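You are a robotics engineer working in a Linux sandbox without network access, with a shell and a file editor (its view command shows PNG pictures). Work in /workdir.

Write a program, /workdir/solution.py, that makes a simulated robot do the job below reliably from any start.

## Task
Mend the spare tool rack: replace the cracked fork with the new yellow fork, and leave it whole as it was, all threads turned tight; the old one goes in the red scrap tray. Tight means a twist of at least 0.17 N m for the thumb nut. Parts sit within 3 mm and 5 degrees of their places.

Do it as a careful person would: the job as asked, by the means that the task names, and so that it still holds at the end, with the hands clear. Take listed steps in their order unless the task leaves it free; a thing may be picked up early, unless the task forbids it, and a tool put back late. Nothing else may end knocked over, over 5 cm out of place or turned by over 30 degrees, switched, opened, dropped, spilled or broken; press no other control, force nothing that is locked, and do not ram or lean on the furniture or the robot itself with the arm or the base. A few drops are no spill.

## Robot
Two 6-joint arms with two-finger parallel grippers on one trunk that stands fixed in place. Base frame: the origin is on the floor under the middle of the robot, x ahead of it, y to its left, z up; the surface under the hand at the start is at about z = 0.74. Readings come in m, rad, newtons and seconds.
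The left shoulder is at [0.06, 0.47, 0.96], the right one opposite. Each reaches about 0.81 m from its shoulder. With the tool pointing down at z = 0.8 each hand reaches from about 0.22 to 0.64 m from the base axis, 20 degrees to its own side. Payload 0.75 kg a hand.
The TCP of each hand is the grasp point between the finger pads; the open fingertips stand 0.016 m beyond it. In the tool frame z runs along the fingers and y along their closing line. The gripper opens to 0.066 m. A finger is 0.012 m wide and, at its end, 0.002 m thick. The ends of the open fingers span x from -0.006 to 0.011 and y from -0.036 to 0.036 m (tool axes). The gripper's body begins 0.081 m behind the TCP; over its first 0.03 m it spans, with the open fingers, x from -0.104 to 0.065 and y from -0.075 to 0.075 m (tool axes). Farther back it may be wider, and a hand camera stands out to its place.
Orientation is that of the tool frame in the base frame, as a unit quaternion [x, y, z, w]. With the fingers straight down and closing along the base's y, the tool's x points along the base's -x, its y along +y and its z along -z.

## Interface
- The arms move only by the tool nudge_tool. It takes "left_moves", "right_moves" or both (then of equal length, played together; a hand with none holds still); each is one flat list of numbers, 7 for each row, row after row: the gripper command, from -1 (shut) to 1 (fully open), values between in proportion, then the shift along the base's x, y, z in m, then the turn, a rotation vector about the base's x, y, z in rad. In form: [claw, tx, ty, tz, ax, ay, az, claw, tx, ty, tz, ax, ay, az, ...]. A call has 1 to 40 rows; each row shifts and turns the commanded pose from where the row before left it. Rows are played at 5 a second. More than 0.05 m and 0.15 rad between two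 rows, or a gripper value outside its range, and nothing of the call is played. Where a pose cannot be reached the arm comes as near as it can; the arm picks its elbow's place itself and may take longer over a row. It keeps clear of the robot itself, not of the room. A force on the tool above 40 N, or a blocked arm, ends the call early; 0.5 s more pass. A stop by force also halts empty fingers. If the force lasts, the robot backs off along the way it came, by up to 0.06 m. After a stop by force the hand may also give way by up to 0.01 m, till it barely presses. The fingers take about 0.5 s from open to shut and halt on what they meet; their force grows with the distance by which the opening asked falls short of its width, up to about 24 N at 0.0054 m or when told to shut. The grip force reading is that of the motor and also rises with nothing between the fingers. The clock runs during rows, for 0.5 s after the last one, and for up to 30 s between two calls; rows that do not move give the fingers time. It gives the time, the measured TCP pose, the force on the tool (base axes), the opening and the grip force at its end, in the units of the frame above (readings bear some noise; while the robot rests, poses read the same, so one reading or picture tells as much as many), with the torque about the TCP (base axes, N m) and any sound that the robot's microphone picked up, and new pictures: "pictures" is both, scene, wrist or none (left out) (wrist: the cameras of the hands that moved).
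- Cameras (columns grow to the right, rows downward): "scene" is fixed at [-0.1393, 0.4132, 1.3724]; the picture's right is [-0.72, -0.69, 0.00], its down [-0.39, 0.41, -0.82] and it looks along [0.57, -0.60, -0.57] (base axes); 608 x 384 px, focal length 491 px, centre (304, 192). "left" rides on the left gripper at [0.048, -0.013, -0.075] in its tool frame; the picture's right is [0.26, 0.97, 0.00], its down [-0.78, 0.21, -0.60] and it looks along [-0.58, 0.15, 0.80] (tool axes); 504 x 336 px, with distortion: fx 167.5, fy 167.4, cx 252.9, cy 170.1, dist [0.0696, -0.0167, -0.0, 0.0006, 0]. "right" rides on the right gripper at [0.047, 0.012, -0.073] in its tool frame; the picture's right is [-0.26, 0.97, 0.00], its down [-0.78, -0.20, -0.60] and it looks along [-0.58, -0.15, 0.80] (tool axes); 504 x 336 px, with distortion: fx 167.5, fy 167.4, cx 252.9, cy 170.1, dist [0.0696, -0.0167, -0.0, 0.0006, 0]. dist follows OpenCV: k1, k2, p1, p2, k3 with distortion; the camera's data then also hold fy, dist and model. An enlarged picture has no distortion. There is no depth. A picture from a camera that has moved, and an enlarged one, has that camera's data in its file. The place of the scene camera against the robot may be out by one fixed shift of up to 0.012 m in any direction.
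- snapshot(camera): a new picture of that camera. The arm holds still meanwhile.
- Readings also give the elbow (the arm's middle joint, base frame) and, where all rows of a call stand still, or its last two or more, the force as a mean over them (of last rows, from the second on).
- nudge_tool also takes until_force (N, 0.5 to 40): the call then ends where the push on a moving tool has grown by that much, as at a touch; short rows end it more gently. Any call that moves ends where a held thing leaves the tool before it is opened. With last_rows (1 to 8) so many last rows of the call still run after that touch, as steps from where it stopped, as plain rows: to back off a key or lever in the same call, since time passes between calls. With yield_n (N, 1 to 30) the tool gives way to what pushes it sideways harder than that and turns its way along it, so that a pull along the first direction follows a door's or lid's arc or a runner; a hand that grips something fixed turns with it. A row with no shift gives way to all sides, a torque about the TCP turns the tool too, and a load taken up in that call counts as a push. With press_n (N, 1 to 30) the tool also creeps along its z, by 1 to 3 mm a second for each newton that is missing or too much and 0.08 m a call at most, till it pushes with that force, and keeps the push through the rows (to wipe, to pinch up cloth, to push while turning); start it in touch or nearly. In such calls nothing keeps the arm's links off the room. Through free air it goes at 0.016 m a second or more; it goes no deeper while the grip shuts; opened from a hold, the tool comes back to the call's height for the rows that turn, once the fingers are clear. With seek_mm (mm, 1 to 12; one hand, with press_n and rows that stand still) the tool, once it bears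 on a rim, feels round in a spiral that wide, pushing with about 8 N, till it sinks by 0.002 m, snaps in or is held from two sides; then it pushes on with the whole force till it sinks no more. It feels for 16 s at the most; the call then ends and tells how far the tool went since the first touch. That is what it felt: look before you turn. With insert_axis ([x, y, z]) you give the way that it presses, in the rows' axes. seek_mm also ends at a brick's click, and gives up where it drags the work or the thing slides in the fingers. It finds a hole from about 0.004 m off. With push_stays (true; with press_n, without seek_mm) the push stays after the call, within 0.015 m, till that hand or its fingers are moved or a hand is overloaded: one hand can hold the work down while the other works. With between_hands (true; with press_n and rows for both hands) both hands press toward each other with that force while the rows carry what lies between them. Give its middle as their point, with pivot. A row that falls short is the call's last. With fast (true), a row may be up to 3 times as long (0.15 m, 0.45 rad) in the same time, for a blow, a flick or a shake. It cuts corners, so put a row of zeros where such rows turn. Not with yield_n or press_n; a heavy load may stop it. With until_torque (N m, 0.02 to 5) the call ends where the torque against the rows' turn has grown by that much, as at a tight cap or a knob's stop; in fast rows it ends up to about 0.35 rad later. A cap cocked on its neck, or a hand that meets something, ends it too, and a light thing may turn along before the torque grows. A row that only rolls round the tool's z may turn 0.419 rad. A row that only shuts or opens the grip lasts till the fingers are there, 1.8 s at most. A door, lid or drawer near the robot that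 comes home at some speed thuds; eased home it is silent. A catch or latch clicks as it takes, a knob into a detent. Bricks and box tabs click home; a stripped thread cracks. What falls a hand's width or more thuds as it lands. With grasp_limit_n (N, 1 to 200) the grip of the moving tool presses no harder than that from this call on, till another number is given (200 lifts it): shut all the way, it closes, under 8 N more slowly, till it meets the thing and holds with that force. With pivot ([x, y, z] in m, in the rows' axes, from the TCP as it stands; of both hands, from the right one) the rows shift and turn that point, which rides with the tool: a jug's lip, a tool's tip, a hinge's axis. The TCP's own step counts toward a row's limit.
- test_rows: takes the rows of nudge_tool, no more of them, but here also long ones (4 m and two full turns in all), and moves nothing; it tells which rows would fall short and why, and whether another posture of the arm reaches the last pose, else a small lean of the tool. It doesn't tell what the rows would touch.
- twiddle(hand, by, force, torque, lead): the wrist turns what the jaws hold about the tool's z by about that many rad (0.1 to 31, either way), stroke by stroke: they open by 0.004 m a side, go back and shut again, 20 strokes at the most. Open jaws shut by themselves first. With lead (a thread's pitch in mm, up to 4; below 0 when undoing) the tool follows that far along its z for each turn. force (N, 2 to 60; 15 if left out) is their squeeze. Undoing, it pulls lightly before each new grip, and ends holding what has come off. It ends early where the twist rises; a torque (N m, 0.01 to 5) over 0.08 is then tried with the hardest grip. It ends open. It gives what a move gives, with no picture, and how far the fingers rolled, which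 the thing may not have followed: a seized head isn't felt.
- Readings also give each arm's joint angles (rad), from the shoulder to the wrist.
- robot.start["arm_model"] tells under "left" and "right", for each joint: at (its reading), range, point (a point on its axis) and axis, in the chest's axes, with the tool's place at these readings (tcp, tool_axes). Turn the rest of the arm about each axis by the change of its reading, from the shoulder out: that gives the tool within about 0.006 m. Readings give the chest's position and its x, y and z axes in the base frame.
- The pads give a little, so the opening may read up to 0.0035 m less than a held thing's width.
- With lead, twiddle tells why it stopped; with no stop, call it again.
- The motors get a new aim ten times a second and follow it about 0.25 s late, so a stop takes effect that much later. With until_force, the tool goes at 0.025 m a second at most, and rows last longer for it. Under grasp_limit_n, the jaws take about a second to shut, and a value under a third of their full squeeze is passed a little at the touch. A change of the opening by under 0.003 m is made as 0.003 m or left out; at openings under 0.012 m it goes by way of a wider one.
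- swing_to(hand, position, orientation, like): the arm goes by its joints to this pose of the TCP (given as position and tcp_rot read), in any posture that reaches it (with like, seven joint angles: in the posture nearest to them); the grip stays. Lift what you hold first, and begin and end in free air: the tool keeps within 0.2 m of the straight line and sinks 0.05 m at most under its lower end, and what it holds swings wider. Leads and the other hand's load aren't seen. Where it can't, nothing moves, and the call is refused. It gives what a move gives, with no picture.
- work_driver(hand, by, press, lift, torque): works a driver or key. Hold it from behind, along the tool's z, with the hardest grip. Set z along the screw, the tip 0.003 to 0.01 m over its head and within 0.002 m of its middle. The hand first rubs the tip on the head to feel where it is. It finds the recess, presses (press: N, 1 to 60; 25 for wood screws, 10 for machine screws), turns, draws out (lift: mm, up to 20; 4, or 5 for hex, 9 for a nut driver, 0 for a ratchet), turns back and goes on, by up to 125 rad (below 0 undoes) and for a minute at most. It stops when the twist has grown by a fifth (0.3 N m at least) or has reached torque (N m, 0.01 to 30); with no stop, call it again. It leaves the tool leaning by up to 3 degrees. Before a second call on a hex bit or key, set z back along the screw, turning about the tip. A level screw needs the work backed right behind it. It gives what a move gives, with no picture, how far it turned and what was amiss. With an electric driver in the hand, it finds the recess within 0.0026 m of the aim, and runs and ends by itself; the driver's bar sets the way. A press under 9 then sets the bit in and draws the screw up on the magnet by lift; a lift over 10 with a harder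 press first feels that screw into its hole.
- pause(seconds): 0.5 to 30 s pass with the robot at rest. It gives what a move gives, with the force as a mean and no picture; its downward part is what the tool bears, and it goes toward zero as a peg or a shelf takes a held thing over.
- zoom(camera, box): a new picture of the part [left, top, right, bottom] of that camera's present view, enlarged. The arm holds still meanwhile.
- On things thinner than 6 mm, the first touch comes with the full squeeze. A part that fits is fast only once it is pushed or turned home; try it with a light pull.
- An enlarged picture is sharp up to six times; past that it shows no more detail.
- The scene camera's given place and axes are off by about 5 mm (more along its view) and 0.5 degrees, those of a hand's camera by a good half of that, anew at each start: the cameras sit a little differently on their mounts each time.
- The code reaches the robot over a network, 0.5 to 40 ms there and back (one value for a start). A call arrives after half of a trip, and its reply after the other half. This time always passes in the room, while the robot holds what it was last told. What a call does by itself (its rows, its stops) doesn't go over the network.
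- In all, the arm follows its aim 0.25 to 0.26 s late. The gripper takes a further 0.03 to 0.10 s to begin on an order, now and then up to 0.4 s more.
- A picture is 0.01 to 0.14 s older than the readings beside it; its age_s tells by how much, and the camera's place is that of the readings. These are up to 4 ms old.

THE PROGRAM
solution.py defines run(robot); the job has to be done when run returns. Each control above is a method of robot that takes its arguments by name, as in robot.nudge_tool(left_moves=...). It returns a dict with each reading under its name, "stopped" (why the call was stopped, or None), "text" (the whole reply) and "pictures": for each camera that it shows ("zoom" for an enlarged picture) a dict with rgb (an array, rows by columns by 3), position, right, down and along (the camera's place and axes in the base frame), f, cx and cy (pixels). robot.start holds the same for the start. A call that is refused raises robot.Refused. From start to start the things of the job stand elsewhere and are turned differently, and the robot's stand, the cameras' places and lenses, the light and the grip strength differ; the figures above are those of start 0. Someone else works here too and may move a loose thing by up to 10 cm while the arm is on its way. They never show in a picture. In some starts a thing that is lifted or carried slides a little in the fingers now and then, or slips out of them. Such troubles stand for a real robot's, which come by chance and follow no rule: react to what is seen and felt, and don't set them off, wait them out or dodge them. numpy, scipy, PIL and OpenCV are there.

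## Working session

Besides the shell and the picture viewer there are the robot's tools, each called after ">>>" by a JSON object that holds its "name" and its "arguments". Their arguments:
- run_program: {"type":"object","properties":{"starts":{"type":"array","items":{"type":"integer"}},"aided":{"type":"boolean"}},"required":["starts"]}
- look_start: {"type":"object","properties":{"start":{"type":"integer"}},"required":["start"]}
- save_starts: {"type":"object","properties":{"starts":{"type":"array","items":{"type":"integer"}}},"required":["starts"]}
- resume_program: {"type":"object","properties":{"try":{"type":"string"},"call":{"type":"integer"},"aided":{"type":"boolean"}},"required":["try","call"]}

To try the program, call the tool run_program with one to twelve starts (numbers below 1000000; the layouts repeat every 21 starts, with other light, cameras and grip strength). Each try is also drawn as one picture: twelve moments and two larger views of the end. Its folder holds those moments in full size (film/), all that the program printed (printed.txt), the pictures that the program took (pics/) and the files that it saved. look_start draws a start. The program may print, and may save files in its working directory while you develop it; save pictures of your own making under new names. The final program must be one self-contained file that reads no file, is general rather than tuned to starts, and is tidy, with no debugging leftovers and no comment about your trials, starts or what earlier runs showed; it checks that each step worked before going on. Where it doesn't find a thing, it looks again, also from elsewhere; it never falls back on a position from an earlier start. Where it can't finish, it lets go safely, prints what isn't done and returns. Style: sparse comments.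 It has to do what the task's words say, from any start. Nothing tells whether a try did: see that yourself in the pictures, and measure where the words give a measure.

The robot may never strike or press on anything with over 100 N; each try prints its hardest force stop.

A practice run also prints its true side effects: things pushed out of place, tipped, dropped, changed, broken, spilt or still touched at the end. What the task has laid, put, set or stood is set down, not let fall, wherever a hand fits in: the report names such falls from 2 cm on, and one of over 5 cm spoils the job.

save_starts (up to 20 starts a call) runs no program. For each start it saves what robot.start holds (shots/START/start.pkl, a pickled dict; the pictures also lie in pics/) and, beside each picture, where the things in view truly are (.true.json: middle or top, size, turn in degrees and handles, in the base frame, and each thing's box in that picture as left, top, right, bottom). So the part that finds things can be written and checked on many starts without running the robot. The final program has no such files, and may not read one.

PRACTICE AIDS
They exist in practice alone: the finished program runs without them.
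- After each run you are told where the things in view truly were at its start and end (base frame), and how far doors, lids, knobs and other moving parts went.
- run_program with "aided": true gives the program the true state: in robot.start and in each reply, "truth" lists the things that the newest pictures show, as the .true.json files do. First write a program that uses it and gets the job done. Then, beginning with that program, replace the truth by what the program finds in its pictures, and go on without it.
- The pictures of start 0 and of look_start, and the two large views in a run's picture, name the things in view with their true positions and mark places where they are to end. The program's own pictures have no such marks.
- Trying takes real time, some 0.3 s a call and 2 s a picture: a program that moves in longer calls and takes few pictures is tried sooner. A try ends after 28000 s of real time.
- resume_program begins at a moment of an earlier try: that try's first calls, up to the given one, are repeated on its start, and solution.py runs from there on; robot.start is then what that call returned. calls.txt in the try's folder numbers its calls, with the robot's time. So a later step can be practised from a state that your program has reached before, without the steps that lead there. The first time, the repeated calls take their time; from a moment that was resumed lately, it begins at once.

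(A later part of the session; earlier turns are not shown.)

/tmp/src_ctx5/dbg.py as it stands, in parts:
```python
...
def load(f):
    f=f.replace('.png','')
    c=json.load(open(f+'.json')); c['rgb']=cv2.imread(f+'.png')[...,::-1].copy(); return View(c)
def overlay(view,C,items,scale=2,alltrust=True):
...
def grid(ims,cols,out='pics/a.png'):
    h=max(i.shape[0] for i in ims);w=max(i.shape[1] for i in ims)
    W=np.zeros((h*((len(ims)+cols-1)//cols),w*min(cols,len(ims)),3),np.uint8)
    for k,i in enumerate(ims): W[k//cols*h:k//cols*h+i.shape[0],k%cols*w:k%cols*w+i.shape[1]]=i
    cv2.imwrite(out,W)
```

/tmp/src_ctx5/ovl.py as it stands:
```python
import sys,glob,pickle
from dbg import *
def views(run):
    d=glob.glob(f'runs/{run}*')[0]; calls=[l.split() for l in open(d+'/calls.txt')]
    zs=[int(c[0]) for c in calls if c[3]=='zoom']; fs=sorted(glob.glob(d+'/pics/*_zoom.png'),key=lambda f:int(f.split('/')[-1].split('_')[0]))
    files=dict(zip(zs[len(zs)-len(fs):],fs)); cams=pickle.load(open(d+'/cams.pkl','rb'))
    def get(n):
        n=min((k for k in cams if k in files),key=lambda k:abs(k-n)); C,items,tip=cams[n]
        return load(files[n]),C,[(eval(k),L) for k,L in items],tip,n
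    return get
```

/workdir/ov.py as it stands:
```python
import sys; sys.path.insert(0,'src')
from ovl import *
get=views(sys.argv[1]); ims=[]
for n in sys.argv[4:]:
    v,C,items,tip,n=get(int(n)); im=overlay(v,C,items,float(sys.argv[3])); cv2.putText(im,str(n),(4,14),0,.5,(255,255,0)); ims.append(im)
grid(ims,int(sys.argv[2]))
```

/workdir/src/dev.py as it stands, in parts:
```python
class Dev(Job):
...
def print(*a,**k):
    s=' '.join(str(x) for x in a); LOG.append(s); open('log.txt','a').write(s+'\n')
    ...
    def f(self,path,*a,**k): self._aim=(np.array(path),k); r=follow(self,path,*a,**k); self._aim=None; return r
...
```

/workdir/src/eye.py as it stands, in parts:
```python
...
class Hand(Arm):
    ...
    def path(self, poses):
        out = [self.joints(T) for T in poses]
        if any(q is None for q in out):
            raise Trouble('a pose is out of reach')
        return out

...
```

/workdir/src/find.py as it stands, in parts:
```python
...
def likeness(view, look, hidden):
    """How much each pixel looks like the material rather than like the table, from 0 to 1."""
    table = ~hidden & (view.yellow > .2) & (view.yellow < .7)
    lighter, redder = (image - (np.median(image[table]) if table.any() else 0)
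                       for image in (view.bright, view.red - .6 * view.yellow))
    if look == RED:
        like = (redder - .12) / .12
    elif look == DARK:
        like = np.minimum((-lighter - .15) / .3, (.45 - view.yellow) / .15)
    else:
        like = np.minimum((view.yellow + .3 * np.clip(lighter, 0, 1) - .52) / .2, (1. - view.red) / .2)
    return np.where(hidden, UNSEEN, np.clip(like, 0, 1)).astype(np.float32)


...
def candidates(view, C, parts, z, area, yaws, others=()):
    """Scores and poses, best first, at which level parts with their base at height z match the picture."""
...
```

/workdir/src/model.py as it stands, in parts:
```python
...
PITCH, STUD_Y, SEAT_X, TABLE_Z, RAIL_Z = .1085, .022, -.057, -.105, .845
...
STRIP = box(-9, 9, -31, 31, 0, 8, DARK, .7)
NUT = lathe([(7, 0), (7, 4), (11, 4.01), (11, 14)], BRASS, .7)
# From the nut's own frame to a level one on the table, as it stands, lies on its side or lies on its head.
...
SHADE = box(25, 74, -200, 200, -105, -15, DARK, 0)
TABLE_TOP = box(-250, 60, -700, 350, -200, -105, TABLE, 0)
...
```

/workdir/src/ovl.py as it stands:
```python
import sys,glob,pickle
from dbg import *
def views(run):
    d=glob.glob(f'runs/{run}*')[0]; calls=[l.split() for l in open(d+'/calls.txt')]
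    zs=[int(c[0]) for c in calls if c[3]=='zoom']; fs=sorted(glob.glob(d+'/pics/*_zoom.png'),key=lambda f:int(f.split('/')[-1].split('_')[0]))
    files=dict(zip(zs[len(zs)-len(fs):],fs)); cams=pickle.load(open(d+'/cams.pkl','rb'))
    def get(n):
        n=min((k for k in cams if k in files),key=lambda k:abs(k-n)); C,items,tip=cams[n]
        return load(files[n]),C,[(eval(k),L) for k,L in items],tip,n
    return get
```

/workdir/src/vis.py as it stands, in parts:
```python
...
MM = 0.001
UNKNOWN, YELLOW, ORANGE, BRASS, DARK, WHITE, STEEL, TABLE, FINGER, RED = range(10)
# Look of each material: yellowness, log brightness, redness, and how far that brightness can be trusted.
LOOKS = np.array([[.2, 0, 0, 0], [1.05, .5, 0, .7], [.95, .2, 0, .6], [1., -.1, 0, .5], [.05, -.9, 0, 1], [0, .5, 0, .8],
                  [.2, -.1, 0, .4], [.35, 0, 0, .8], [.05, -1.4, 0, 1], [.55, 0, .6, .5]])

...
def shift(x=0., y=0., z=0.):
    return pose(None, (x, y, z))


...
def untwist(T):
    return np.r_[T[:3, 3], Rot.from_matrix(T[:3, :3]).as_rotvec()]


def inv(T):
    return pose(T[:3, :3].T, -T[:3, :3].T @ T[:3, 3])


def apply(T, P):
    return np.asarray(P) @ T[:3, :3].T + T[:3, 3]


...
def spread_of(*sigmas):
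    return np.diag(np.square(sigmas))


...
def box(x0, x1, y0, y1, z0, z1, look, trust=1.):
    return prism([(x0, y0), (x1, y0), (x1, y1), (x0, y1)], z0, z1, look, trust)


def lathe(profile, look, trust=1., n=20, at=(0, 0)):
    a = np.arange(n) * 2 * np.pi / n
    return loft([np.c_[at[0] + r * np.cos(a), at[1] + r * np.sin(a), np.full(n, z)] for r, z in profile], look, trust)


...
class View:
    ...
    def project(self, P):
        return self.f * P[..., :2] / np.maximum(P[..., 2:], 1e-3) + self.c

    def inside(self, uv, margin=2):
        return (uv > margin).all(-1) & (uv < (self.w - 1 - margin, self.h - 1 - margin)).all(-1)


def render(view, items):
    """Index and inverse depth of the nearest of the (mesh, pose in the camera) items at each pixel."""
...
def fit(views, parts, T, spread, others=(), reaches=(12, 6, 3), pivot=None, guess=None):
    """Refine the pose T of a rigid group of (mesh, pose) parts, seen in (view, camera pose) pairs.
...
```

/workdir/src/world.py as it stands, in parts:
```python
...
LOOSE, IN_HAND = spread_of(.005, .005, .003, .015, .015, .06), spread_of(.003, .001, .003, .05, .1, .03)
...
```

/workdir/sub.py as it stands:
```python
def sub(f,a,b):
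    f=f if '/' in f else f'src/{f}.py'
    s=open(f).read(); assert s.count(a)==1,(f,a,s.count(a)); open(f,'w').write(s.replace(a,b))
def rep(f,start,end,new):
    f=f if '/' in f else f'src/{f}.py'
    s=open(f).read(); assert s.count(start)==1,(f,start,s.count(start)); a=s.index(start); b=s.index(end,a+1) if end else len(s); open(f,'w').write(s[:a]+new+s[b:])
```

View /workdir/pics/a.png

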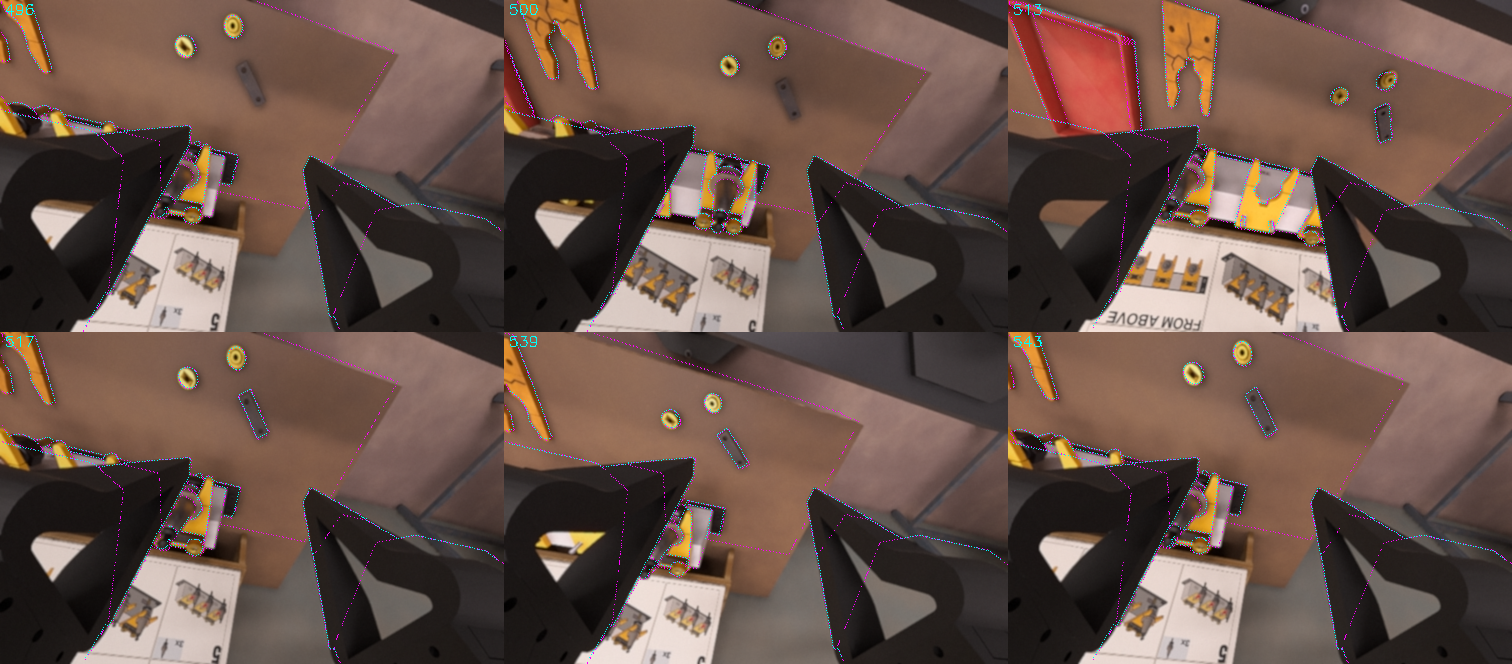

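```bash
cd /workdir; cat > /tmp/stripstat.py <<'E'
import sys; sys.path.insert(0,'src')
from ovl import *
import os
np.set_printoptions(precision=2,suppress=True,linewidth=170)
for d in sorted(glob.glob('runs/04[3-9]*')):
    if not os.path.exists(d+'/cams.pkl') or not os.path.exists(d+'/calls.txt'): continue
    calls=[l.split() for l in open(d+'/calls.txt')]
    zs=[int(c[0]) for c in calls if c[3]=='zoom']; fs=sorted(glob.glob(d+'/pics/*_zoom.png'),key=lambda f:int(f.split('/')[-1].split('_')[0]))
    if len(zs)!=len(fs): 
        files=dict(zip(zs,fs))
    else: files=dict(zip(zs,fs))
    cams=pickle.load(open(d+'/cams.pkl','rb')); out=[]
    for n,(C,items,tip) in cams.items():
        if n not in files: continue
        L=[L for k,L in items if k=='STRIP' and abs(L[2,3]-TABLE_Z)<.002]
        if not L: continue
        v=load(files[n]); A=inv(C)@L[0]
        inner=np.array([(x,y,.008) for x in(-.005,0,.005) for y in np.linspace(-.015,.015,7)])
        outer=np.array([(x,y,0) for x in(-.025,.025) for y in np.linspace(-.025,.025,7)])
        uv,uo=v.project(apply(A,inner)),v.project(apply(A,outer))
        if not (v.inside(uv).all() and v.inside(uo).all()) or A[2,3]<.03: continue
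        idx,_=render(v,[(eval(k),inv(C)@T) for k,T in items])
        ks=[i for i,(k,T) in enumerate(items) if k=='STRIP' and abs(T[2,3]-TABLE_Z)<.002]
        if (idx[tuple(np.round(uv).astype(int).T[::-1])]==ks[0]).mean()<.9: continue
        m=lambda uv:np.array([np.median(map_coordinates(im,uv.T[::-1],order=1)) for im in (v.yellow,v.bright,v.red)])
        out.append(np.r_[m(uv)-m(uo),m(uo)])
    if out:
        o=np.array(out); print(d[5:],len(zs),len(fs),len(o),'dy',np.percentile(o[:,0],[10,90]),'db',np.percentile(o[:,1],[10,90]),'dr',np.percentile(o[:,2],[10,90]),'table',np.median(o[:,3:],0))
E
OMP_NUM_THREADS=1 python3 /tmp/stripstat.py
```

```text
045_start116 101 101 2 dy [-0.22 -0.22] db [-0.23 -0.22] dr [-0.15 -0.14] table [0.25 4.73 0.25]
045_start117 132 132 4 dy [-0.23  0.2 ] db [-0.34 -0.25] dr [-0.14  0.47] table [0.27 4.71 0.24]
045_start118 132 132 4 dy [-0.24 -0.23] db [-0.39 -0.33] dr [-0.14 -0.14] table [0.29 4.7  0.27]
045_start119 136 136 4 dy [-0.21 -0.19] db [-0.36 -0.28] dr [-0.13 -0.11] table [0.29 4.6  0.27]
045_start121 115 115 2 dy [-0.21 -0.21] db [-0.28 -0.15] dr [-0.13 -0.12] table [0.26 4.54 0.27]
045_start122 85 85 8 dy [-0.21 -0.2 ] db [-0.24 -0.23] dr [-0.14 -0.11] table [0.31 4.69 0.28]
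045_start123 136 136 3 dy [-0.23 -0.23] db [-0.38 -0.28] dr [-0.14 -0.13] table [0.34 4.74 0.29]
045_start124 94 94 1 dy [-0.21 -0.21] db [-0.25 -0.25] dr [-0.15 -0.15] table [0.37 4.69 0.31]
045_start125 135 135 3 dy [-0.21 -0.19] db [-0.35 -0.16] dr [-0.14 -0.13] table [0.27 4.74 0.25]
049_start130 105 105 6 dy [-0.25 -0.22] db [-0.26 -0.18] dr [-0.2  -0.15] table [0.33 4.64 0.32]
049_start131 106 106 2 dy [-0.23 -0.22] db [-0.22 -0.21] dr [-0.16 -0.15] table [0.24 4.65 0.26]
049_start133 138 138 3 dy [-0.21 -0.14] db [-0.28 -0.09] dr [-0.12 -0.09] table [0.28 4.59 0.29]
049_start135 132 132 4 dy [-0.24 -0.23] db [-0.39 -0.35] dr [-0.14 -0.14] table [0.33 4.63 0.29]
049_start136 96 96 17 dy [-0.2  -0.19] db [-0.24 -0.11] dr [-0.15 -0.13] table [0.28 4.64 0.29]
049_start137 122 122 3 dy [-0.21 -0.2 ] db [-0.33 -0.28] dr [-0.13 -0.13] table [0.34 4.72 0.3 ]
049_start142 119 119 3 dy [-0.24 -0.23] db [-0.21 -0.2 ] dr [-0.16 -0.15] table [0.38 4.66 0.35]
```

```bash
cd /workdir; cat > /tmp/spottest.py <<'E'
import sys; sys.path.insert(0,'src')
from ovl import *
import os, find, vis
from find import *
np.set_printoptions(precision=1,suppress=True,linewidth=170)
TABLE_AREA = (-.25, .11, -.5, .37)
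SH=[(SHADE,shift())]
def test(run,ns):
    d=glob.glob(f'runs/{run}*')[0]; calls=[l.split() for l in open(d+'/calls.txt')]
    zs=[int(c[0]) for c in calls if c[3]=='zoom']; fs=sorted(glob.glob(d+'/pics/*_zoom.png'),key=lambda f:int(f.split('/')[-1].split('_')[0]))
    files=dict(zip(zs,fs)); cams=pickle.load(open(d+'/cams.pkl','rb'))
    for n in ns:
        C,items,tip=cams[n]; v=load(files[n]); others=[(eval(k),L) for k,L in items if not (k=='STRIP' and L[2,3]<-.1)]+SH
        hiding=[i for i in others if i[0] is not TABLE_TOP]; s=''
        for score,T in candidates(v,C,[(STRIP,np.eye(4))],TABLE_Z,TABLE_AREA,np.radians(np.arange(0,180,5)),hiding):
            if score<.3: break
            G,share,_=fit([(v,C)],[(STRIP,np.eye(4))],T,spread_of(.008,.008,.002,.01,.01,.08),others,(10,6,3))
            s+=' | %.2f %.2f %s %.0f'%(score,share,G[:2,3]*1000,np.degrees(np.arctan2(G[1,0],G[0,0])))
        print(n,s)
import re
ns=[int(m) for m in re.findall(r'    spot (\d+) clamp',open(glob.glob('runs/049_start136')[0]+'/log.txt').read())]
if len(sys.argv)>1: vis.LOOKS[DARK]=eval(sys.argv[1])
test('049_start136',ns)
E
python3 - <<'E'
import sys; sys.path.insert(0,'.')
from sub import *
sub('src/find.py',"""    lighter, redder = (image - (np.median(image[table]) if table.any() else 0)
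                       for image in (view.bright, view.red - .6 * view.yellow))""","""    lighter, redder, warmer = (image - (np.median(image[table]) if table.any() else 0)
                               for image in (view.bright, view.red - .6 * view.yellow, view.red + view.yellow))""")
sub('src/find.py',"like = np.minimum((-lighter - .15) / .3, (.45 - view.yellow) / .15)","like = np.minimum((-warmer - .1) / .15, (.3 - lighter) / .2)")
E
export OMP_NUM_THREADS=1; python3 /tmp/spottest.py > /tmp/a1.txt & python3 /tmp/spottest.py "[.05,-.9,-.2,.5]" > /tmp/a2.txt; wait; cat /tmp/a1.txt; echo; cat /tmp/a2.txt
```

```text
496  | 0.93 0.60 [-159.8  172.6] 135 | 0.42 0.00 [ 77.5 360. ] 100 | 0.39 0.22 [-142.2  194.8] 145
500  | 0.95 0.74 [-160.6  172.8] 135 | 0.40 0.28 [-140.7  190.9] 125 | 0.37 0.03 [-177.6  150. ] 155
504  | 0.91 0.68 [-160.   173.9] 130 | 0.49 0.06 [ 75.  362.6] 80 | 0.44 0.06 [ 52.5 362.6] 80
509  | 0.54 0.14 [ 75.1 363.1] 80 | 0.47 0.14 [ 52.6 363.2] 80 | 0.43 0.12 [ 30.1 363.1] 80
513  | 0.97 0.88 [-161.7  174.2] 134 | 0.48 0.00 [-70.  362.5] 80 | 0.39 0.30 [-184.   156.7] 125
517  | 0.93 0.63 [-160.   172.6] 135 | 0.41 0.00 [ 75. 360.] 100 | 0.39 0.18 [-182.7  157.8] 115
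522 
526 
530 
535 
539  | 0.93 0.96 [-160.4  173.9] 135 | 0.51 0.00 [ 75.  362.5] 80 | 0.45 0.00 [ 52.5 362.5] 80
543  | 0.93 0.70 [-159.  174.] 135 | 0.42 0.06 [-174.7  152.3] 155 | 0.39 0.00 [ 75.  362.5] 100
548  | 0.79 0.39 [-158.8  171.3] 135 | 0.42 0.09 [-47.6 363.1] 100 | 0.39 0.00 [-92.5 362.5] 100
552  | 0.91 0.89 [-159.9  174.6] 135 | 0.38 0.33 [-182.2  157. ] 125 | 0.37 0.64 [-137.8  193. ] 125
556  | 0.92 0.60 [-160.1  172.4] 135 | 0.40 0.00 [ 75. 360.] 100 | 0.39 0.22 [-142.1  194.7] 145
561  | 0.95 0.76 [-161.3  172.5] 134 | 0.57 0.00 [  0. 360.] 95 | 0.48 0.00 [-22.5 362.5] 80
565  | 0.92 0.60 [-160.2  172.5] 135 | 0.40 0.00 [ 75. 360.] 100 | 0.39 0.22 [-142.3  194.9] 145
569  | 0.58 0.00 [ 75. 360.] 95 | 0.50 0.00 [ 52.5 360. ] 95 | 0.45 0.00 [ 30. 360.] 95
574  | 0.96 1.00 [-161.4  175. ] 135 | 0.46 0.20 [-182.4  361.9] 100 | 0.44 0.37 [-122.5  362.4] 100
578  | 0.93 0.60 [-159.7  172.3] 135 | 0.39 0.10 [-174.5  149.8] 155 | 0.39 0.22 [-142.   194.7] 145
582  | 0.96 0.90 [-161.7  174.3] 134 | 0.69 0.00 [ 20.  357.5] 90 | 0.65 0.00 [ -2.5 360. ] 85
587  | 0.93 0.63 [-159.8  172.5] 135 | 0.40 0.00 [ 75. 360.] 100 | 0.39 0.22 [-142.2  194.8] 145
591 
595 
600 

496  | 0.93 0.73 [-159.7  173.4] 135 | 0.42 0.00 [ 77.5 360. ] 100 | 0.39 0.26 [-142.1  194.7] 145
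500  | 0.95 0.78 [-160.8  173.2] 135 | 0.40 0.32 [-140.4  190.5] 125 | 0.37 0.07 [-177.9  150.2] 155
504  | 0.91 0.97 [-159.8  173.6] 131 | 0.49 0.06 [ 75.  362.6] 80 | 0.44 0.06 [ 52.5 362.6] 80
509  | 0.54 0.14 [ 75.1 363.1] 80 | 0.47 0.14 [ 52.6 363.2] 80 | 0.43 0.12 [ 30.1 363.1] 80
513  | 0.97 1.00 [-161.8  174.5] 135 | 0.48 0.00 [-70.  362.5] 80 | 0.39 0.43 [-184.2  156.9] 125
517  | 0.93 0.70 [-159.8  173.2] 135 | 0.41 0.00 [ 75. 360.] 100 | 0.39 0.18 [-182.9  158.2] 115
522 
526 
530 
535 
539  | 0.93 1.00 [-160.3  174.3] 135 | 0.51 0.00 [ 75.  362.5] 80 | 0.45 0.00 [ 52.5 362.5] 80
543  | 0.93 0.73 [-159.7  174. ] 135 | 0.42 0.09 [-175.   152.5] 155 | 0.39 0.00 [ 75.  362.5] 100
548  | 0.79 0.70 [-158.6  172.6] 135 | 0.42 0.09 [-47.6 363.1] 100 | 0.39 0.00 [-92.5 362.5] 100
552  | 0.91 1.00 [-159.9  175. ] 135 | 0.38 0.38 [-182.6  157.5] 125 | 0.37 0.82 [-137.7  192.9] 125
556  | 0.92 0.73 [-160.1  173.4] 135 | 0.40 0.00 [ 75. 360.] 100 | 0.39 0.26 [-142.1  194.7] 145
561  | 0.95 0.97 [-161.4  172.8] 134 | 0.57 0.00 [  0. 360.] 95 | 0.48 0.00 [-22.5 362.5] 80
565  | 0.92 0.73 [-160.2  173.3] 135 | 0.40 0.00 [ 75. 360.] 100 | 0.39 0.33 [-142.   194.6] 145
569  | 0.58 0.00 [ 75. 360.] 95 | 0.50 0.00 [ 52.5 360. ] 95 | 0.45 0.00 [ 30. 360.] 95
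574  | 0.96 1.00 [-162.3  174.6] 135 | 0.46 0.20 [-182.4  361.9] 100 | 0.44 0.37 [-122.5  362.4] 100
578  | 0.93 0.70 [-159.7  173.2] 135 | 0.39 0.06 [-174.9  150. ] 155 | 0.39 0.26 [-142.2  194.8] 145
582  | 0.96 0.97 [-161.6  174.5] 134 | 0.69 0.00 [ 20.  357.5] 90 | 0.65 0.00 [ -2.5 360. ] 85
587  | 0.93 0.73 [-159.9  173.2] 135 | 0.40 0.00 [ 75. 360.] 100 | 0.39 0.30 [-141.9  194.6] 145
591 
595 
600 
```

```bash
cd /workdir; d=$(ls -d runs/049*138); sed -n '/=== mount_clamp/,/=== tighten/p' $d/log.txt | grep -v "    look" | cut -c1-170 | head -60; for d in runs/049* runs/045*; do echo -n "$d: "; grep "measure.*clamp" $d/log.txt | awk -F'[][]' '{split($2,a," "); split($4,b," "); if (a[1]*a[1]+a[3]*a[3]>2.5) printf "(%s %s p%s) ", a[1],a[3],b[2]}'; echo; done
```

```text
=== mount_clamp call 587 t 1226
    measure 593 clamp strip 0.75 [ 0.3 -0.2  0.1] [-0. -0. -0.]
    measure 597 clamp strip 0.84 [-0.  -0.  -0.1] [ 0.  0. -0.]
    measure 606 clamp strip 0.95 [ 0.5  0.1 -0.3] [-0. -0.  0.]
616  1271 down      [ 0.5  0.1 -0.6] [-0.1 -0.1  0.2] w66.0 | [-203.6 -218.9 -101.7] [ -0.    0.  179.9] | ['[-201. -218. -101.] yaw 0 tilt 0']
619  1274 lift      [-0.2 -0.7 11.2] [-0.   0.1  0.1] w61.1
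    measure 621 clamp strip 0.75 [1.4 0.  0.5] [-0.2 13.8 -0.4]
621  1275 held      [-0.3 -0.7 11.3] [-0.   0.1  0.1] w61.1 | [-205.1 -219.   -89.9] [-21.4  -0.3 178.3] | ['[-201. -218.  -90.] yaw 0 tilt 0']
    measure 633 clamp strip 0.87 [-4.5 -0.  -0.9] [-0.4 -8.7 -0.7]
640  1309 over      [-0.3 -0.1 -1.4] [ 0.  -0.1  0.4] w61.1 | [-0.3 -0.2 34.6] [ 0.  -0.1  0.4] | ['[ 3.  0. 34.] yaw -179 tilt 6']
643  1312 probe     [ 1.3  0.8 -2.8] [ 0.1 -0.6  0.2] w61.1 | [ 1.3  0.8 33.1] [ 0.1 -0.6  0.2] | ['[ 4.  1. 33.] yaw -179 tilt 4']
    measure 649 clamp strip 0.99 [0.3 0.  0. ] [ 0.3  0.8 -0. ]
652  1320 over      [ 0.1 -0.5  0.9] [-0.  -0.1 -0.2] w61.1 | [ 0.1 -0.5 36.9] [-0.  -0.1 -0.2] | ['[ 3.  0. 36.] yaw -179 tilt 4']
655  1323 probe     [ 2.1  1.2 -2.9] [ 0.1 -0.9  0.4] w61.1 | [ 2.   1.2 33. ] [ 0.1 -0.9  0.4] | ['[ 5.  1. 32.] yaw -179 tilt 3']
    measure 661 clamp strip 0.99 [ 1.1  0.  -0.4] [-0.6  4.8 -0. ]
664  1331 over      [ 0.2  0.3 -0.8] [ 0.2 -0.1  0.1] w61.1 | [ 0.2  0.3 35.2] [ 0.2 -0.1  0.1] | ['[ 2.  0. 35.] yaw -179 tilt 8']
667  1334 probe     [ 1.   0.5 -3.2] [-0.2 -0.6  0.4] w61.1 | [ 1.   0.5 32.8] [-0.2 -0.6  0.4] | ['[ 2.  1. 33.] yaw -179 tilt 8']
    measure 673 clamp strip 0.97 [-0.  0. -0.] [-0.  0.  0.]
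678  1345 over      [-0.  -0.3 -0.9] [ 0.  -0.1  0.2] w61.1 | [-0.  -0.3 35.1] [ 0.  -0.1  0.2] | ['[ 2.  0. 35.] yaw -179 tilt 8']
681  1348 probe     [ 1.   1.4 -3. ] [ 0.3 -0.5  0. ] w61.1 | [ 1.   1.4 33. ] [ 0.3 -0.5  0. ] | ['[ 2.  1. 33.] yaw -179 tilt 8']
    measure 687 clamp strip 0.93 [-0.  0. -0.] [-0.  0.  0.]
690  1356 over      [0.1 0.5 0.6] [0.  0.1 0. ] w61.1 | [ 0.1  0.5 36.6] [0.  0.1 0. ] | ['[ 2.  1. 37.] yaw -179 tilt 7']
693  1359 probe     [ 1.1  1.7 -3.4] [ 0.4 -0.3  0.3] w61.1 | [ 1.1  1.7 32.6] [ 0.4 -0.3  0.3] | ['[ 2.  2. 33.] yaw -179 tilt 8']
    measure 699 clamp strip 0.92 [-0.  0. -0.] [-0.  0. -0.]
709  1376 over      [ 0.4 -0.2 -0.8] [-0.1  0.2 -0.1] w61.1 | [ 0.4 -0.2 35.2] [-0.1  0.2 -0.1] | ['[ 2.  0. 35.] yaw -179 tilt 7']
712  1379 probe     [ 1.3  1.2 -2.9] [ 0.2 -0.3 -0. ] w61.1 | [ 1.3  1.2 33.1] [ 0.2 -0.3 -0. ] | ['[ 3.  1. 33.] yaw -179 tilt 8']
    measure 718 clamp strip 0.91 [-0.  0. -0.] [-0.  0. -0.]
721  1387 over      [-0.1  0.2 -0. ] [ 0.2 -0.  -0.1] w61.1 | [-0.1  0.2 36. ] [ 0.2 -0.  -0.1] | ['[ 1.  0. 36.] yaw -179 tilt 7']
724  1390 probe     [-0.1  0.5 -3.1] [ 0.2 -0.2  0.5] w61.1 | [-0.1  0.5 32.9] [ 0.2 -0.2  0.5] | ['[ 1.  1. 33.] yaw -179 tilt 8']
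    measure 730 clamp strip 0.97 [-0.  0. -0.] [-0.  0. -0.]
735  1401 over      [-0.2  0.2  0.4] [-0.1 -0.1  0.5] w61.1 | [-0.2  0.2 36.4] [-0.1 -0.1  0.5] | ['[ 1.  1. 36.] yaw -178 tilt 7']
738  1404 probe     [ 0.3  0.6 -3.5] [-0.2 -0.8  0.4] w61.1 | [ 0.3  0.5 32.5] [-0.2 -0.8  0.4] | ['[ 2.  1. 33.] yaw -179 tilt 8']
    measure 744 clamp strip 0.94 [-0.  0. -0.] [-0.  0. -0.]
751  1418 over      [-0.2 -0.6  1.2] [-0.1 -0.1  0.2] w61.1 | [ 1.3 -0.6 37.2] [-0.1 -0.1  0.2] | ['[ 3.  0. 37.] yaw -179 tilt 7']
754  1421 probe     [ 0.6  0.6 -3.3] [ 0.2 -0.5  0. ] w61.1 | [ 2.1  0.6 32.7] [ 0.2 -0.5  0. ] | ['[ 4.  1. 33.] yaw -179 tilt 8']
    measure 760 clamp strip 0.92 [-0.  0. -0.] [-0.  0. -0.]
767  1435 over      [-0.1  0.3  0.3] [ 0.2 -0.1  0.3] w61.1 | [-1.6  0.3 36.3] [ 0.2 -0.1  0.3] | ['[ 0.  1. 36.] yaw -179 tilt 7']
775  1446 probe     [ -0.2   0.3 -21.8] [ 0.1 -0.4 -0.6] w61.1 | [-1.7  0.4 14.2] [ 0.1 -0.4 -0.6] | ['[ 0.  1. 14.] yaw -180 tilt 7']
    measure 783 clamp strip 0.99 [ 0.3  0.4 -1.8] [ 0.1  0.  -0.4]
783  1452 lies      [0. 0. 0.] [0. 0. 0.] w66.0 | [ 0.  0. 13.] [0. 0. 0.] | ['[ 0.  1. 13.] yaw -180 tilt 0']
=== tighten_thumb call 784 t 1452
runs/049_start128: (1. -1.5 p4.2) 
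runs/049_start129: 
runs/049_start130: (-1.3 1.7 p-4.6) (1.9 -3.4 p8.2) (-1.7 2.6 p-6.4) (-5.2 7.4 p-8.9) (-0.8 2.4 p-2.2) (2.8 1.2 p2.7) (-1.3 2.2 p-2.7) (-4.2 7.5 p-6.2) (-4. 8.7 p-4.) 
runs/049_start131: (0.7 -3.7 p2.7) 
runs/049_start132: (0.7 -1.7 p4.7) (0.3 -1.7 p0.) 
runs/049_start133: (1.1 -1.5 p0.1) 
runs/049_start134: (0.5 -1.7 p4.3) (0.2 -1.7 p0.) 
runs/049_start135: (1.7 0.5 p0.) 
runs/049_start136: (0.8 -1.8 p4.9) 
runs/049_start137: 
runs/049_start138: (0.6 -1.5 p3.4) (-4.5 -0.9 p-8.7) (0.3 -1.8 p0.) 
runs/049_start142: (-0.3 -1.8 p0.) 
runs/045_start116: (-2.7 3.7 p-7.2) (2.7 -5.4 p14.3) (-2.7 3.6 p-7.7) (0.3 -1.6 p0.) 
runs/045_start117: 
runs/045_start118: (-0.4 -1.8 p0.) 
runs/045_start119: (-0.1 -1.7 p-0.1) (-1.2 -1.3 p0.) (0.2 -1.7 p0.) 
runs/045_start120: (0.6 -2.9 p6.4) 
runs/045_start121: (1.2 -1.3 p0.1) (-2.1 -2. p0.) (-0.2 -1.6 p0.) 
runs/045_start122: (-1.4 2.4 p-7.4) 
runs/045_start123: (1.8 -0.5 p3.8) 
runs/045_start124: (-1.6 -0.7 p0.) 
runs/045_start125: (0.4 -2. p4.1) (1.9 0. p3.6) (-2.5 3.5 p-8.1) (0.4 -1.7 p0.) 
```

```bash
cd /workdir; python3 ov.py 049_start138 3 1.0 606 621 633 649 661 673; for d in runs/049* runs/045*; do echo -n "$d: "; grep "measure.*\(fork\|nut\)" $d/log.txt | awk -F'[][]' '{split($1,h," "); split($2,a," "); split($4,b," "); if (a[1]*a[1]+a[3]*a[3]>6 && (b[2]>1.5||b[2]<-1.5)) printf "%s %s (%s %s p%s) ", h[2],h[4],a[1],a[3],b[2]}'; echo; done
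```

```text
runs/049_start128: 
runs/049_start129: 
runs/049_start130: 
runs/049_start131: 
runs/049_start132: 
runs/049_start133: 
runs/049_start134: 
runs/049_start135: 
runs/049_start136: 
runs/049_start137: 
runs/049_start138: 
runs/049_start142: 
runs/045_start116: 
runs/045_start117: 
runs/045_start118: 73 fork (5.2 -2.9 p2.2) 
runs/045_start119: 
runs/045_start120: 
runs/045_start121: 
runs/045_start122: 
runs/045_start123: 
runs/045_start124: 
runs/045_start125: 256 nut (-2.4 -0.6 p-2.4) 
```

View /workdir/pics/a.png

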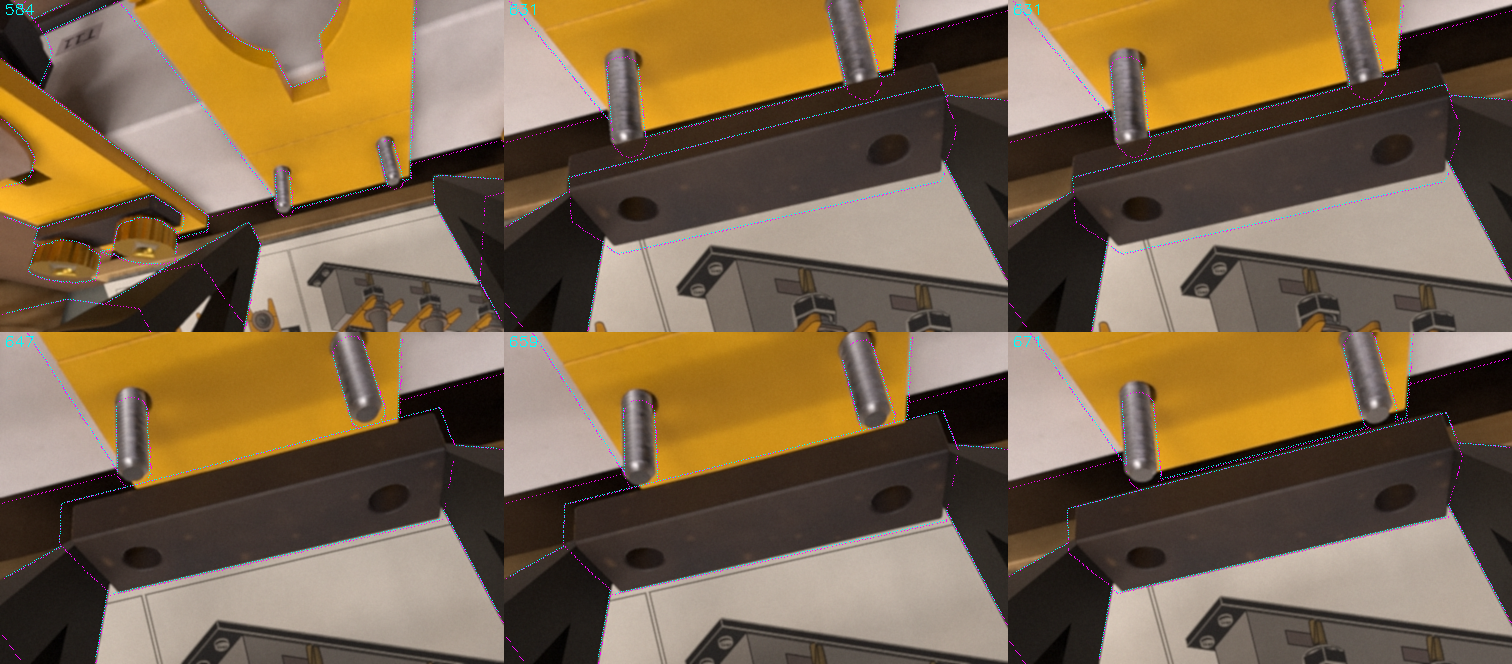

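```bash
cd /workdir; python3 - <<'E'
import sys; sys.path.insert(0,'.')
from sub import *
sub('src/vis.py',"TABLE, FINGER, RED = range(10)","TABLE, FINGER, RED, BORE = range(11)")
sub('src/vis.py',"[.55, 0, .6, .5]])","[.55, 0, .6, .5], [.05, -1.6, 0, 1]])")
sub('src/model.py',"NUT = lathe(","""DRILLED_STRIP = [box(-9, 9, -31, 31, 0, 8, DARK, .25)] + [lathe([(3.4, 8), (3.4, 8.05)], BORE, at=(0, y)) for y in (-22, 22)]
NUT = lathe(""")
E
cat > /tmp/striptest.py <<'E'
import sys; sys.path.insert(0,'src')
from ovl import *
import os,re
from world import *
np.set_printoptions(precision=1,suppress=True,linewidth=200)
def fmt(T):
    v=untwist(T); return '%s %s'%(v[:3]*1000, np.degrees(v[3:]))
def load_run(run):
    d=glob.glob(f'runs/{run}*')[0]; calls=[l.split() for l in open(d+'/calls.txt')]
    zs=[int(c[0]) for c in calls if c[3]=='zoom']; fs=sorted(glob.glob(d+'/pics/*_zoom.png'),key=lambda f:int(f.split('/')[-1].split('_')[0]))
    return dict(zip(zs,fs)),pickle.load(open(d+'/cams.pkl','rb')),open(d+'/log.txt').read()
def measure(v,C,T,others,pivot,parts,spread=IN_HAND,firm=True):
    refit = lambda T, scale, *reaches: fit([(v,C)], parts, T, spread * scale, others, reaches, pivot)[:2]
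    better = lambda old, new: new if new[1] > old[1] + .08 else old
    best = refit(T, .05, 8, 4, 3)
    best = better(refit(T, 1e-6, 4), best) if firm else best
    return better(best, refit(T, 1, 30, 16, 8, 4, 3))
parts=[(m,np.eye(4)) for m in DRILLED_STRIP]
if __name__=='__main__':
    files,cams,log=load_run('049_start130'); ims=[]
    C,items,tip=cams[552]; ref=inv(C)@[L for k,L in items if k=='STRIP'][-1]
    for n in (552,565,583,601,618,636):
        C,items,tip=cams[n]; v=load(files[n]); k0=max(i for i,(k,L) in enumerate(items) if k=='STRIP')
        others=[(eval(k),L) for i,(k,L) in enumerate(items) if i!=k0]+[(SHADE,shift())]
        T=C@ref; pivot=inv(T)@tip
        G,share=measure(v,C,T,others,pivot,parts,firm=False); print(n,'%.2f'%share,fmt(inv(T)@G))
        ims.append(overlay(v,C,[(m,G) for m,_ in parts],1.))
        for d in ((.003,0),(-.003,0),(0,.003),(0,-.003),(.005,0),(-.005,0),(0,.005),(0,-.005)):
            G2,share=measure(v,C,T@shift(d[0],0,d[1]),others,pivot,parts); print('      ',d,'%.2f'%share,fmt(inv(T)@G2))
    grid(ims,3)
E
OMP_NUM_THREADS=1 python3 /tmp/striptest.py
```

```text
552 0.96 [-0.   0.  -0.2] [ 0.2  0.3 -0. ]
       (0.003, 0) 0.89 [ 0.2 -0.  -0.4] [ 0.1  1.1 -0.1]
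       (-0.003, 0) 0.89 [-0.2 -0.  -0.1] [0.3 1.5 0. ]
       (0, 0.003) 0.88 [-0.2 -0.  -0.1] [0.4 1.6 0.1]
       (0, -0.003) 0.93 [ 0.2 -0.  -0.4] [ 0.1  1.  -0.2]
       (0.005, 0) 0.91 [ 0.6 -0.  -0.7] [ 0.1  0.6 -0.1]
       (-0.005, 0) 0.89 [-0.3 -0.   0. ] [0.4 1.7 0.1]
       (0, 0.005) 0.87 [-0.3  0.   0. ] [0.4 1.8 0.2]
       (0, -0.005) 0.91 [ 0.5 -0.1 -0.7] [-0.   0.6 -0.3]
565 0.82 [0.9 0.  0.9] [ -0.  -11.4   0. ]
       (0.003, 0) 0.82 [ 1.1 -0.   0.7] [ -0.  -11.6   0. ]
       (-0.003, 0) 0.82 [0.7 0.  1.1] [ -0.  -11.    0.1]
       (0, 0.003) 0.80 [0.3 0.1 1.4] [ -0.  -10.2   0.1]
       (0, -0.003) 0.82 [ 1.2 -0.   0.6] [  0.  -11.6   0. ]
       (0.005, 0) 0.82 [ 1.2 -0.   0.6] [ -0.  -11.6   0. ]
       (-0.005, 0) 0.80 [0.2 0.1 1.4] [  0.  -10.2   0.2]
       (0, 0.005) 0.70 [-2.1  0.2  3.3] [ 0.1 -4.   0.3]
       (0, -0.005) 0.84 [ 1.4 -0.   0.4] [  0.1 -11.5   0. ]
583 0.95 [ 0.6  0.1 -0.1] [-0.1 -5.   0.2]
       (0.003, 0) 0.86 [ 1.8  0.1 -1. ] [-0.3 -5.3  0.1]
       (-0.003, 0) 0.94 [0.1 0.  0.3] [-0.  -4.8  0.2]
       (0, 0.003) 0.94 [0.1 0.  0.4] [-0.  -4.5  0.3]
       (0, -0.003) 0.86 [ 1.8  0.1 -1. ] [-0.3 -5.4  0. ]
       (0.005, 0) 0.86 [ 2.1  0.1 -1.2] [-0.3 -5.6 -0. ]
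       (-0.005, 0) 0.91 [-0.1  0.   0.4] [ 0.2 -5.   0.2]
       (0, 0.005) 0.40 [ 0. -0.  5.] [-0. -0.  0.]
       (0, -0.005) 0.87 [ 2.2  0.1 -1.3] [-0.4 -5.7 -0.1]
601 0.79 [ 1.1 -0.1  0.8] [-0.7 -7.8 -0.1]
       (0.003, 0) 0.82 [ 1.2 -0.1  0.6] [-0.7 -7.9 -0.2]
       (-0.003, 0) 0.80 [ 0.9 -0.1  0.9] [-0.6 -7.6 -0.1]
       (0, 0.003) 0.80 [ 0.8 -0.1  1. ] [-0.6 -7.5 -0.1]
       (0, -0.003) 0.82 [ 1.3 -0.1  0.6] [-0.7 -7.9 -0.2]
       (0.005, 0) 0.15 [5. 0. 0.] [ 0. -0. -0.]
       (-0.005, 0) 0.81 [ 0.7 -0.1  1.1] [-0.5 -7.5  0.1]
       (0, 0.005) 0.58 [-0.8  0.4  2. ] [ 1.  -3.2  0.1]
       (0, -0.005) 0.80 [ 1.4 -0.1  0.5] [-0.7 -8.  -0.2]
618 0.75 [0.3 0.1 2.3] [ -1.  -10.4   0.2]
       (0.003, 0) 0.75 [ 0.5 -0.   1.9] [-1.4 -9.3 -0.1]
       (-0.003, 0) 0.73 [-0.3  0.3  3. ] [ -0.3 -10.6   0.6]
       (0, 0.003) 0.68 [-0.8  0.5  3.4] [-0.1 -9.6  0.6]
       (0, -0.003) 0.69 [ 0.8 -0.2  1.3] [-1.5 -7.1 -0.3]
       (0.005, 0) 0.76 [ 0.8 -0.2  1.5] [-1.6 -8.2 -0.2]
       (-0.005, 0) 0.69 [-0.9  0.5  3.5] [-0.1 -9.4  0.6]
       (0, 0.005) 0.66 [-1.7  0.6  4.1] [-0.1 -7.5  0.6]
       (0, -0.005) 0.58 [ 1.2 -0.3  0.2] [-1.3 -2.2 -0.2]
636 0.77 [ 0.6 -0.2  2.2] [-0.7 -8.4  0.6]
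       (0.003, 0) 0.75 [ 0.9 -0.3  1.9] [-1.3 -8.   0.2]
       (-0.003, 0) 0.74 [-0.1  0.   2.9] [-0.2 -7.6  0.8]
       (0, 0.003) 0.73 [-0.3  0.1  3. ] [-0.2 -7.3  0.7]
       (0, -0.003) 0.76 [ 0.9 -0.3  1.7] [-1.6 -7.5  0. ]
       (0.005, 0) 0.74 [ 1.  -0.3  1.7] [-1.6 -7.6 -0. ]
       (-0.005, 0) 0.74 [-0.6  0.2  3.2] [-0.1 -7.   0.8]
       (0, 0.005) 0.64 [-0.8  0.3  3.4] [-0.2 -6.5  0.7]
       (0, -0.005) 0.68 [ 1.1 -0.4  1.3] [-1.9 -5.5 -0.2]
```

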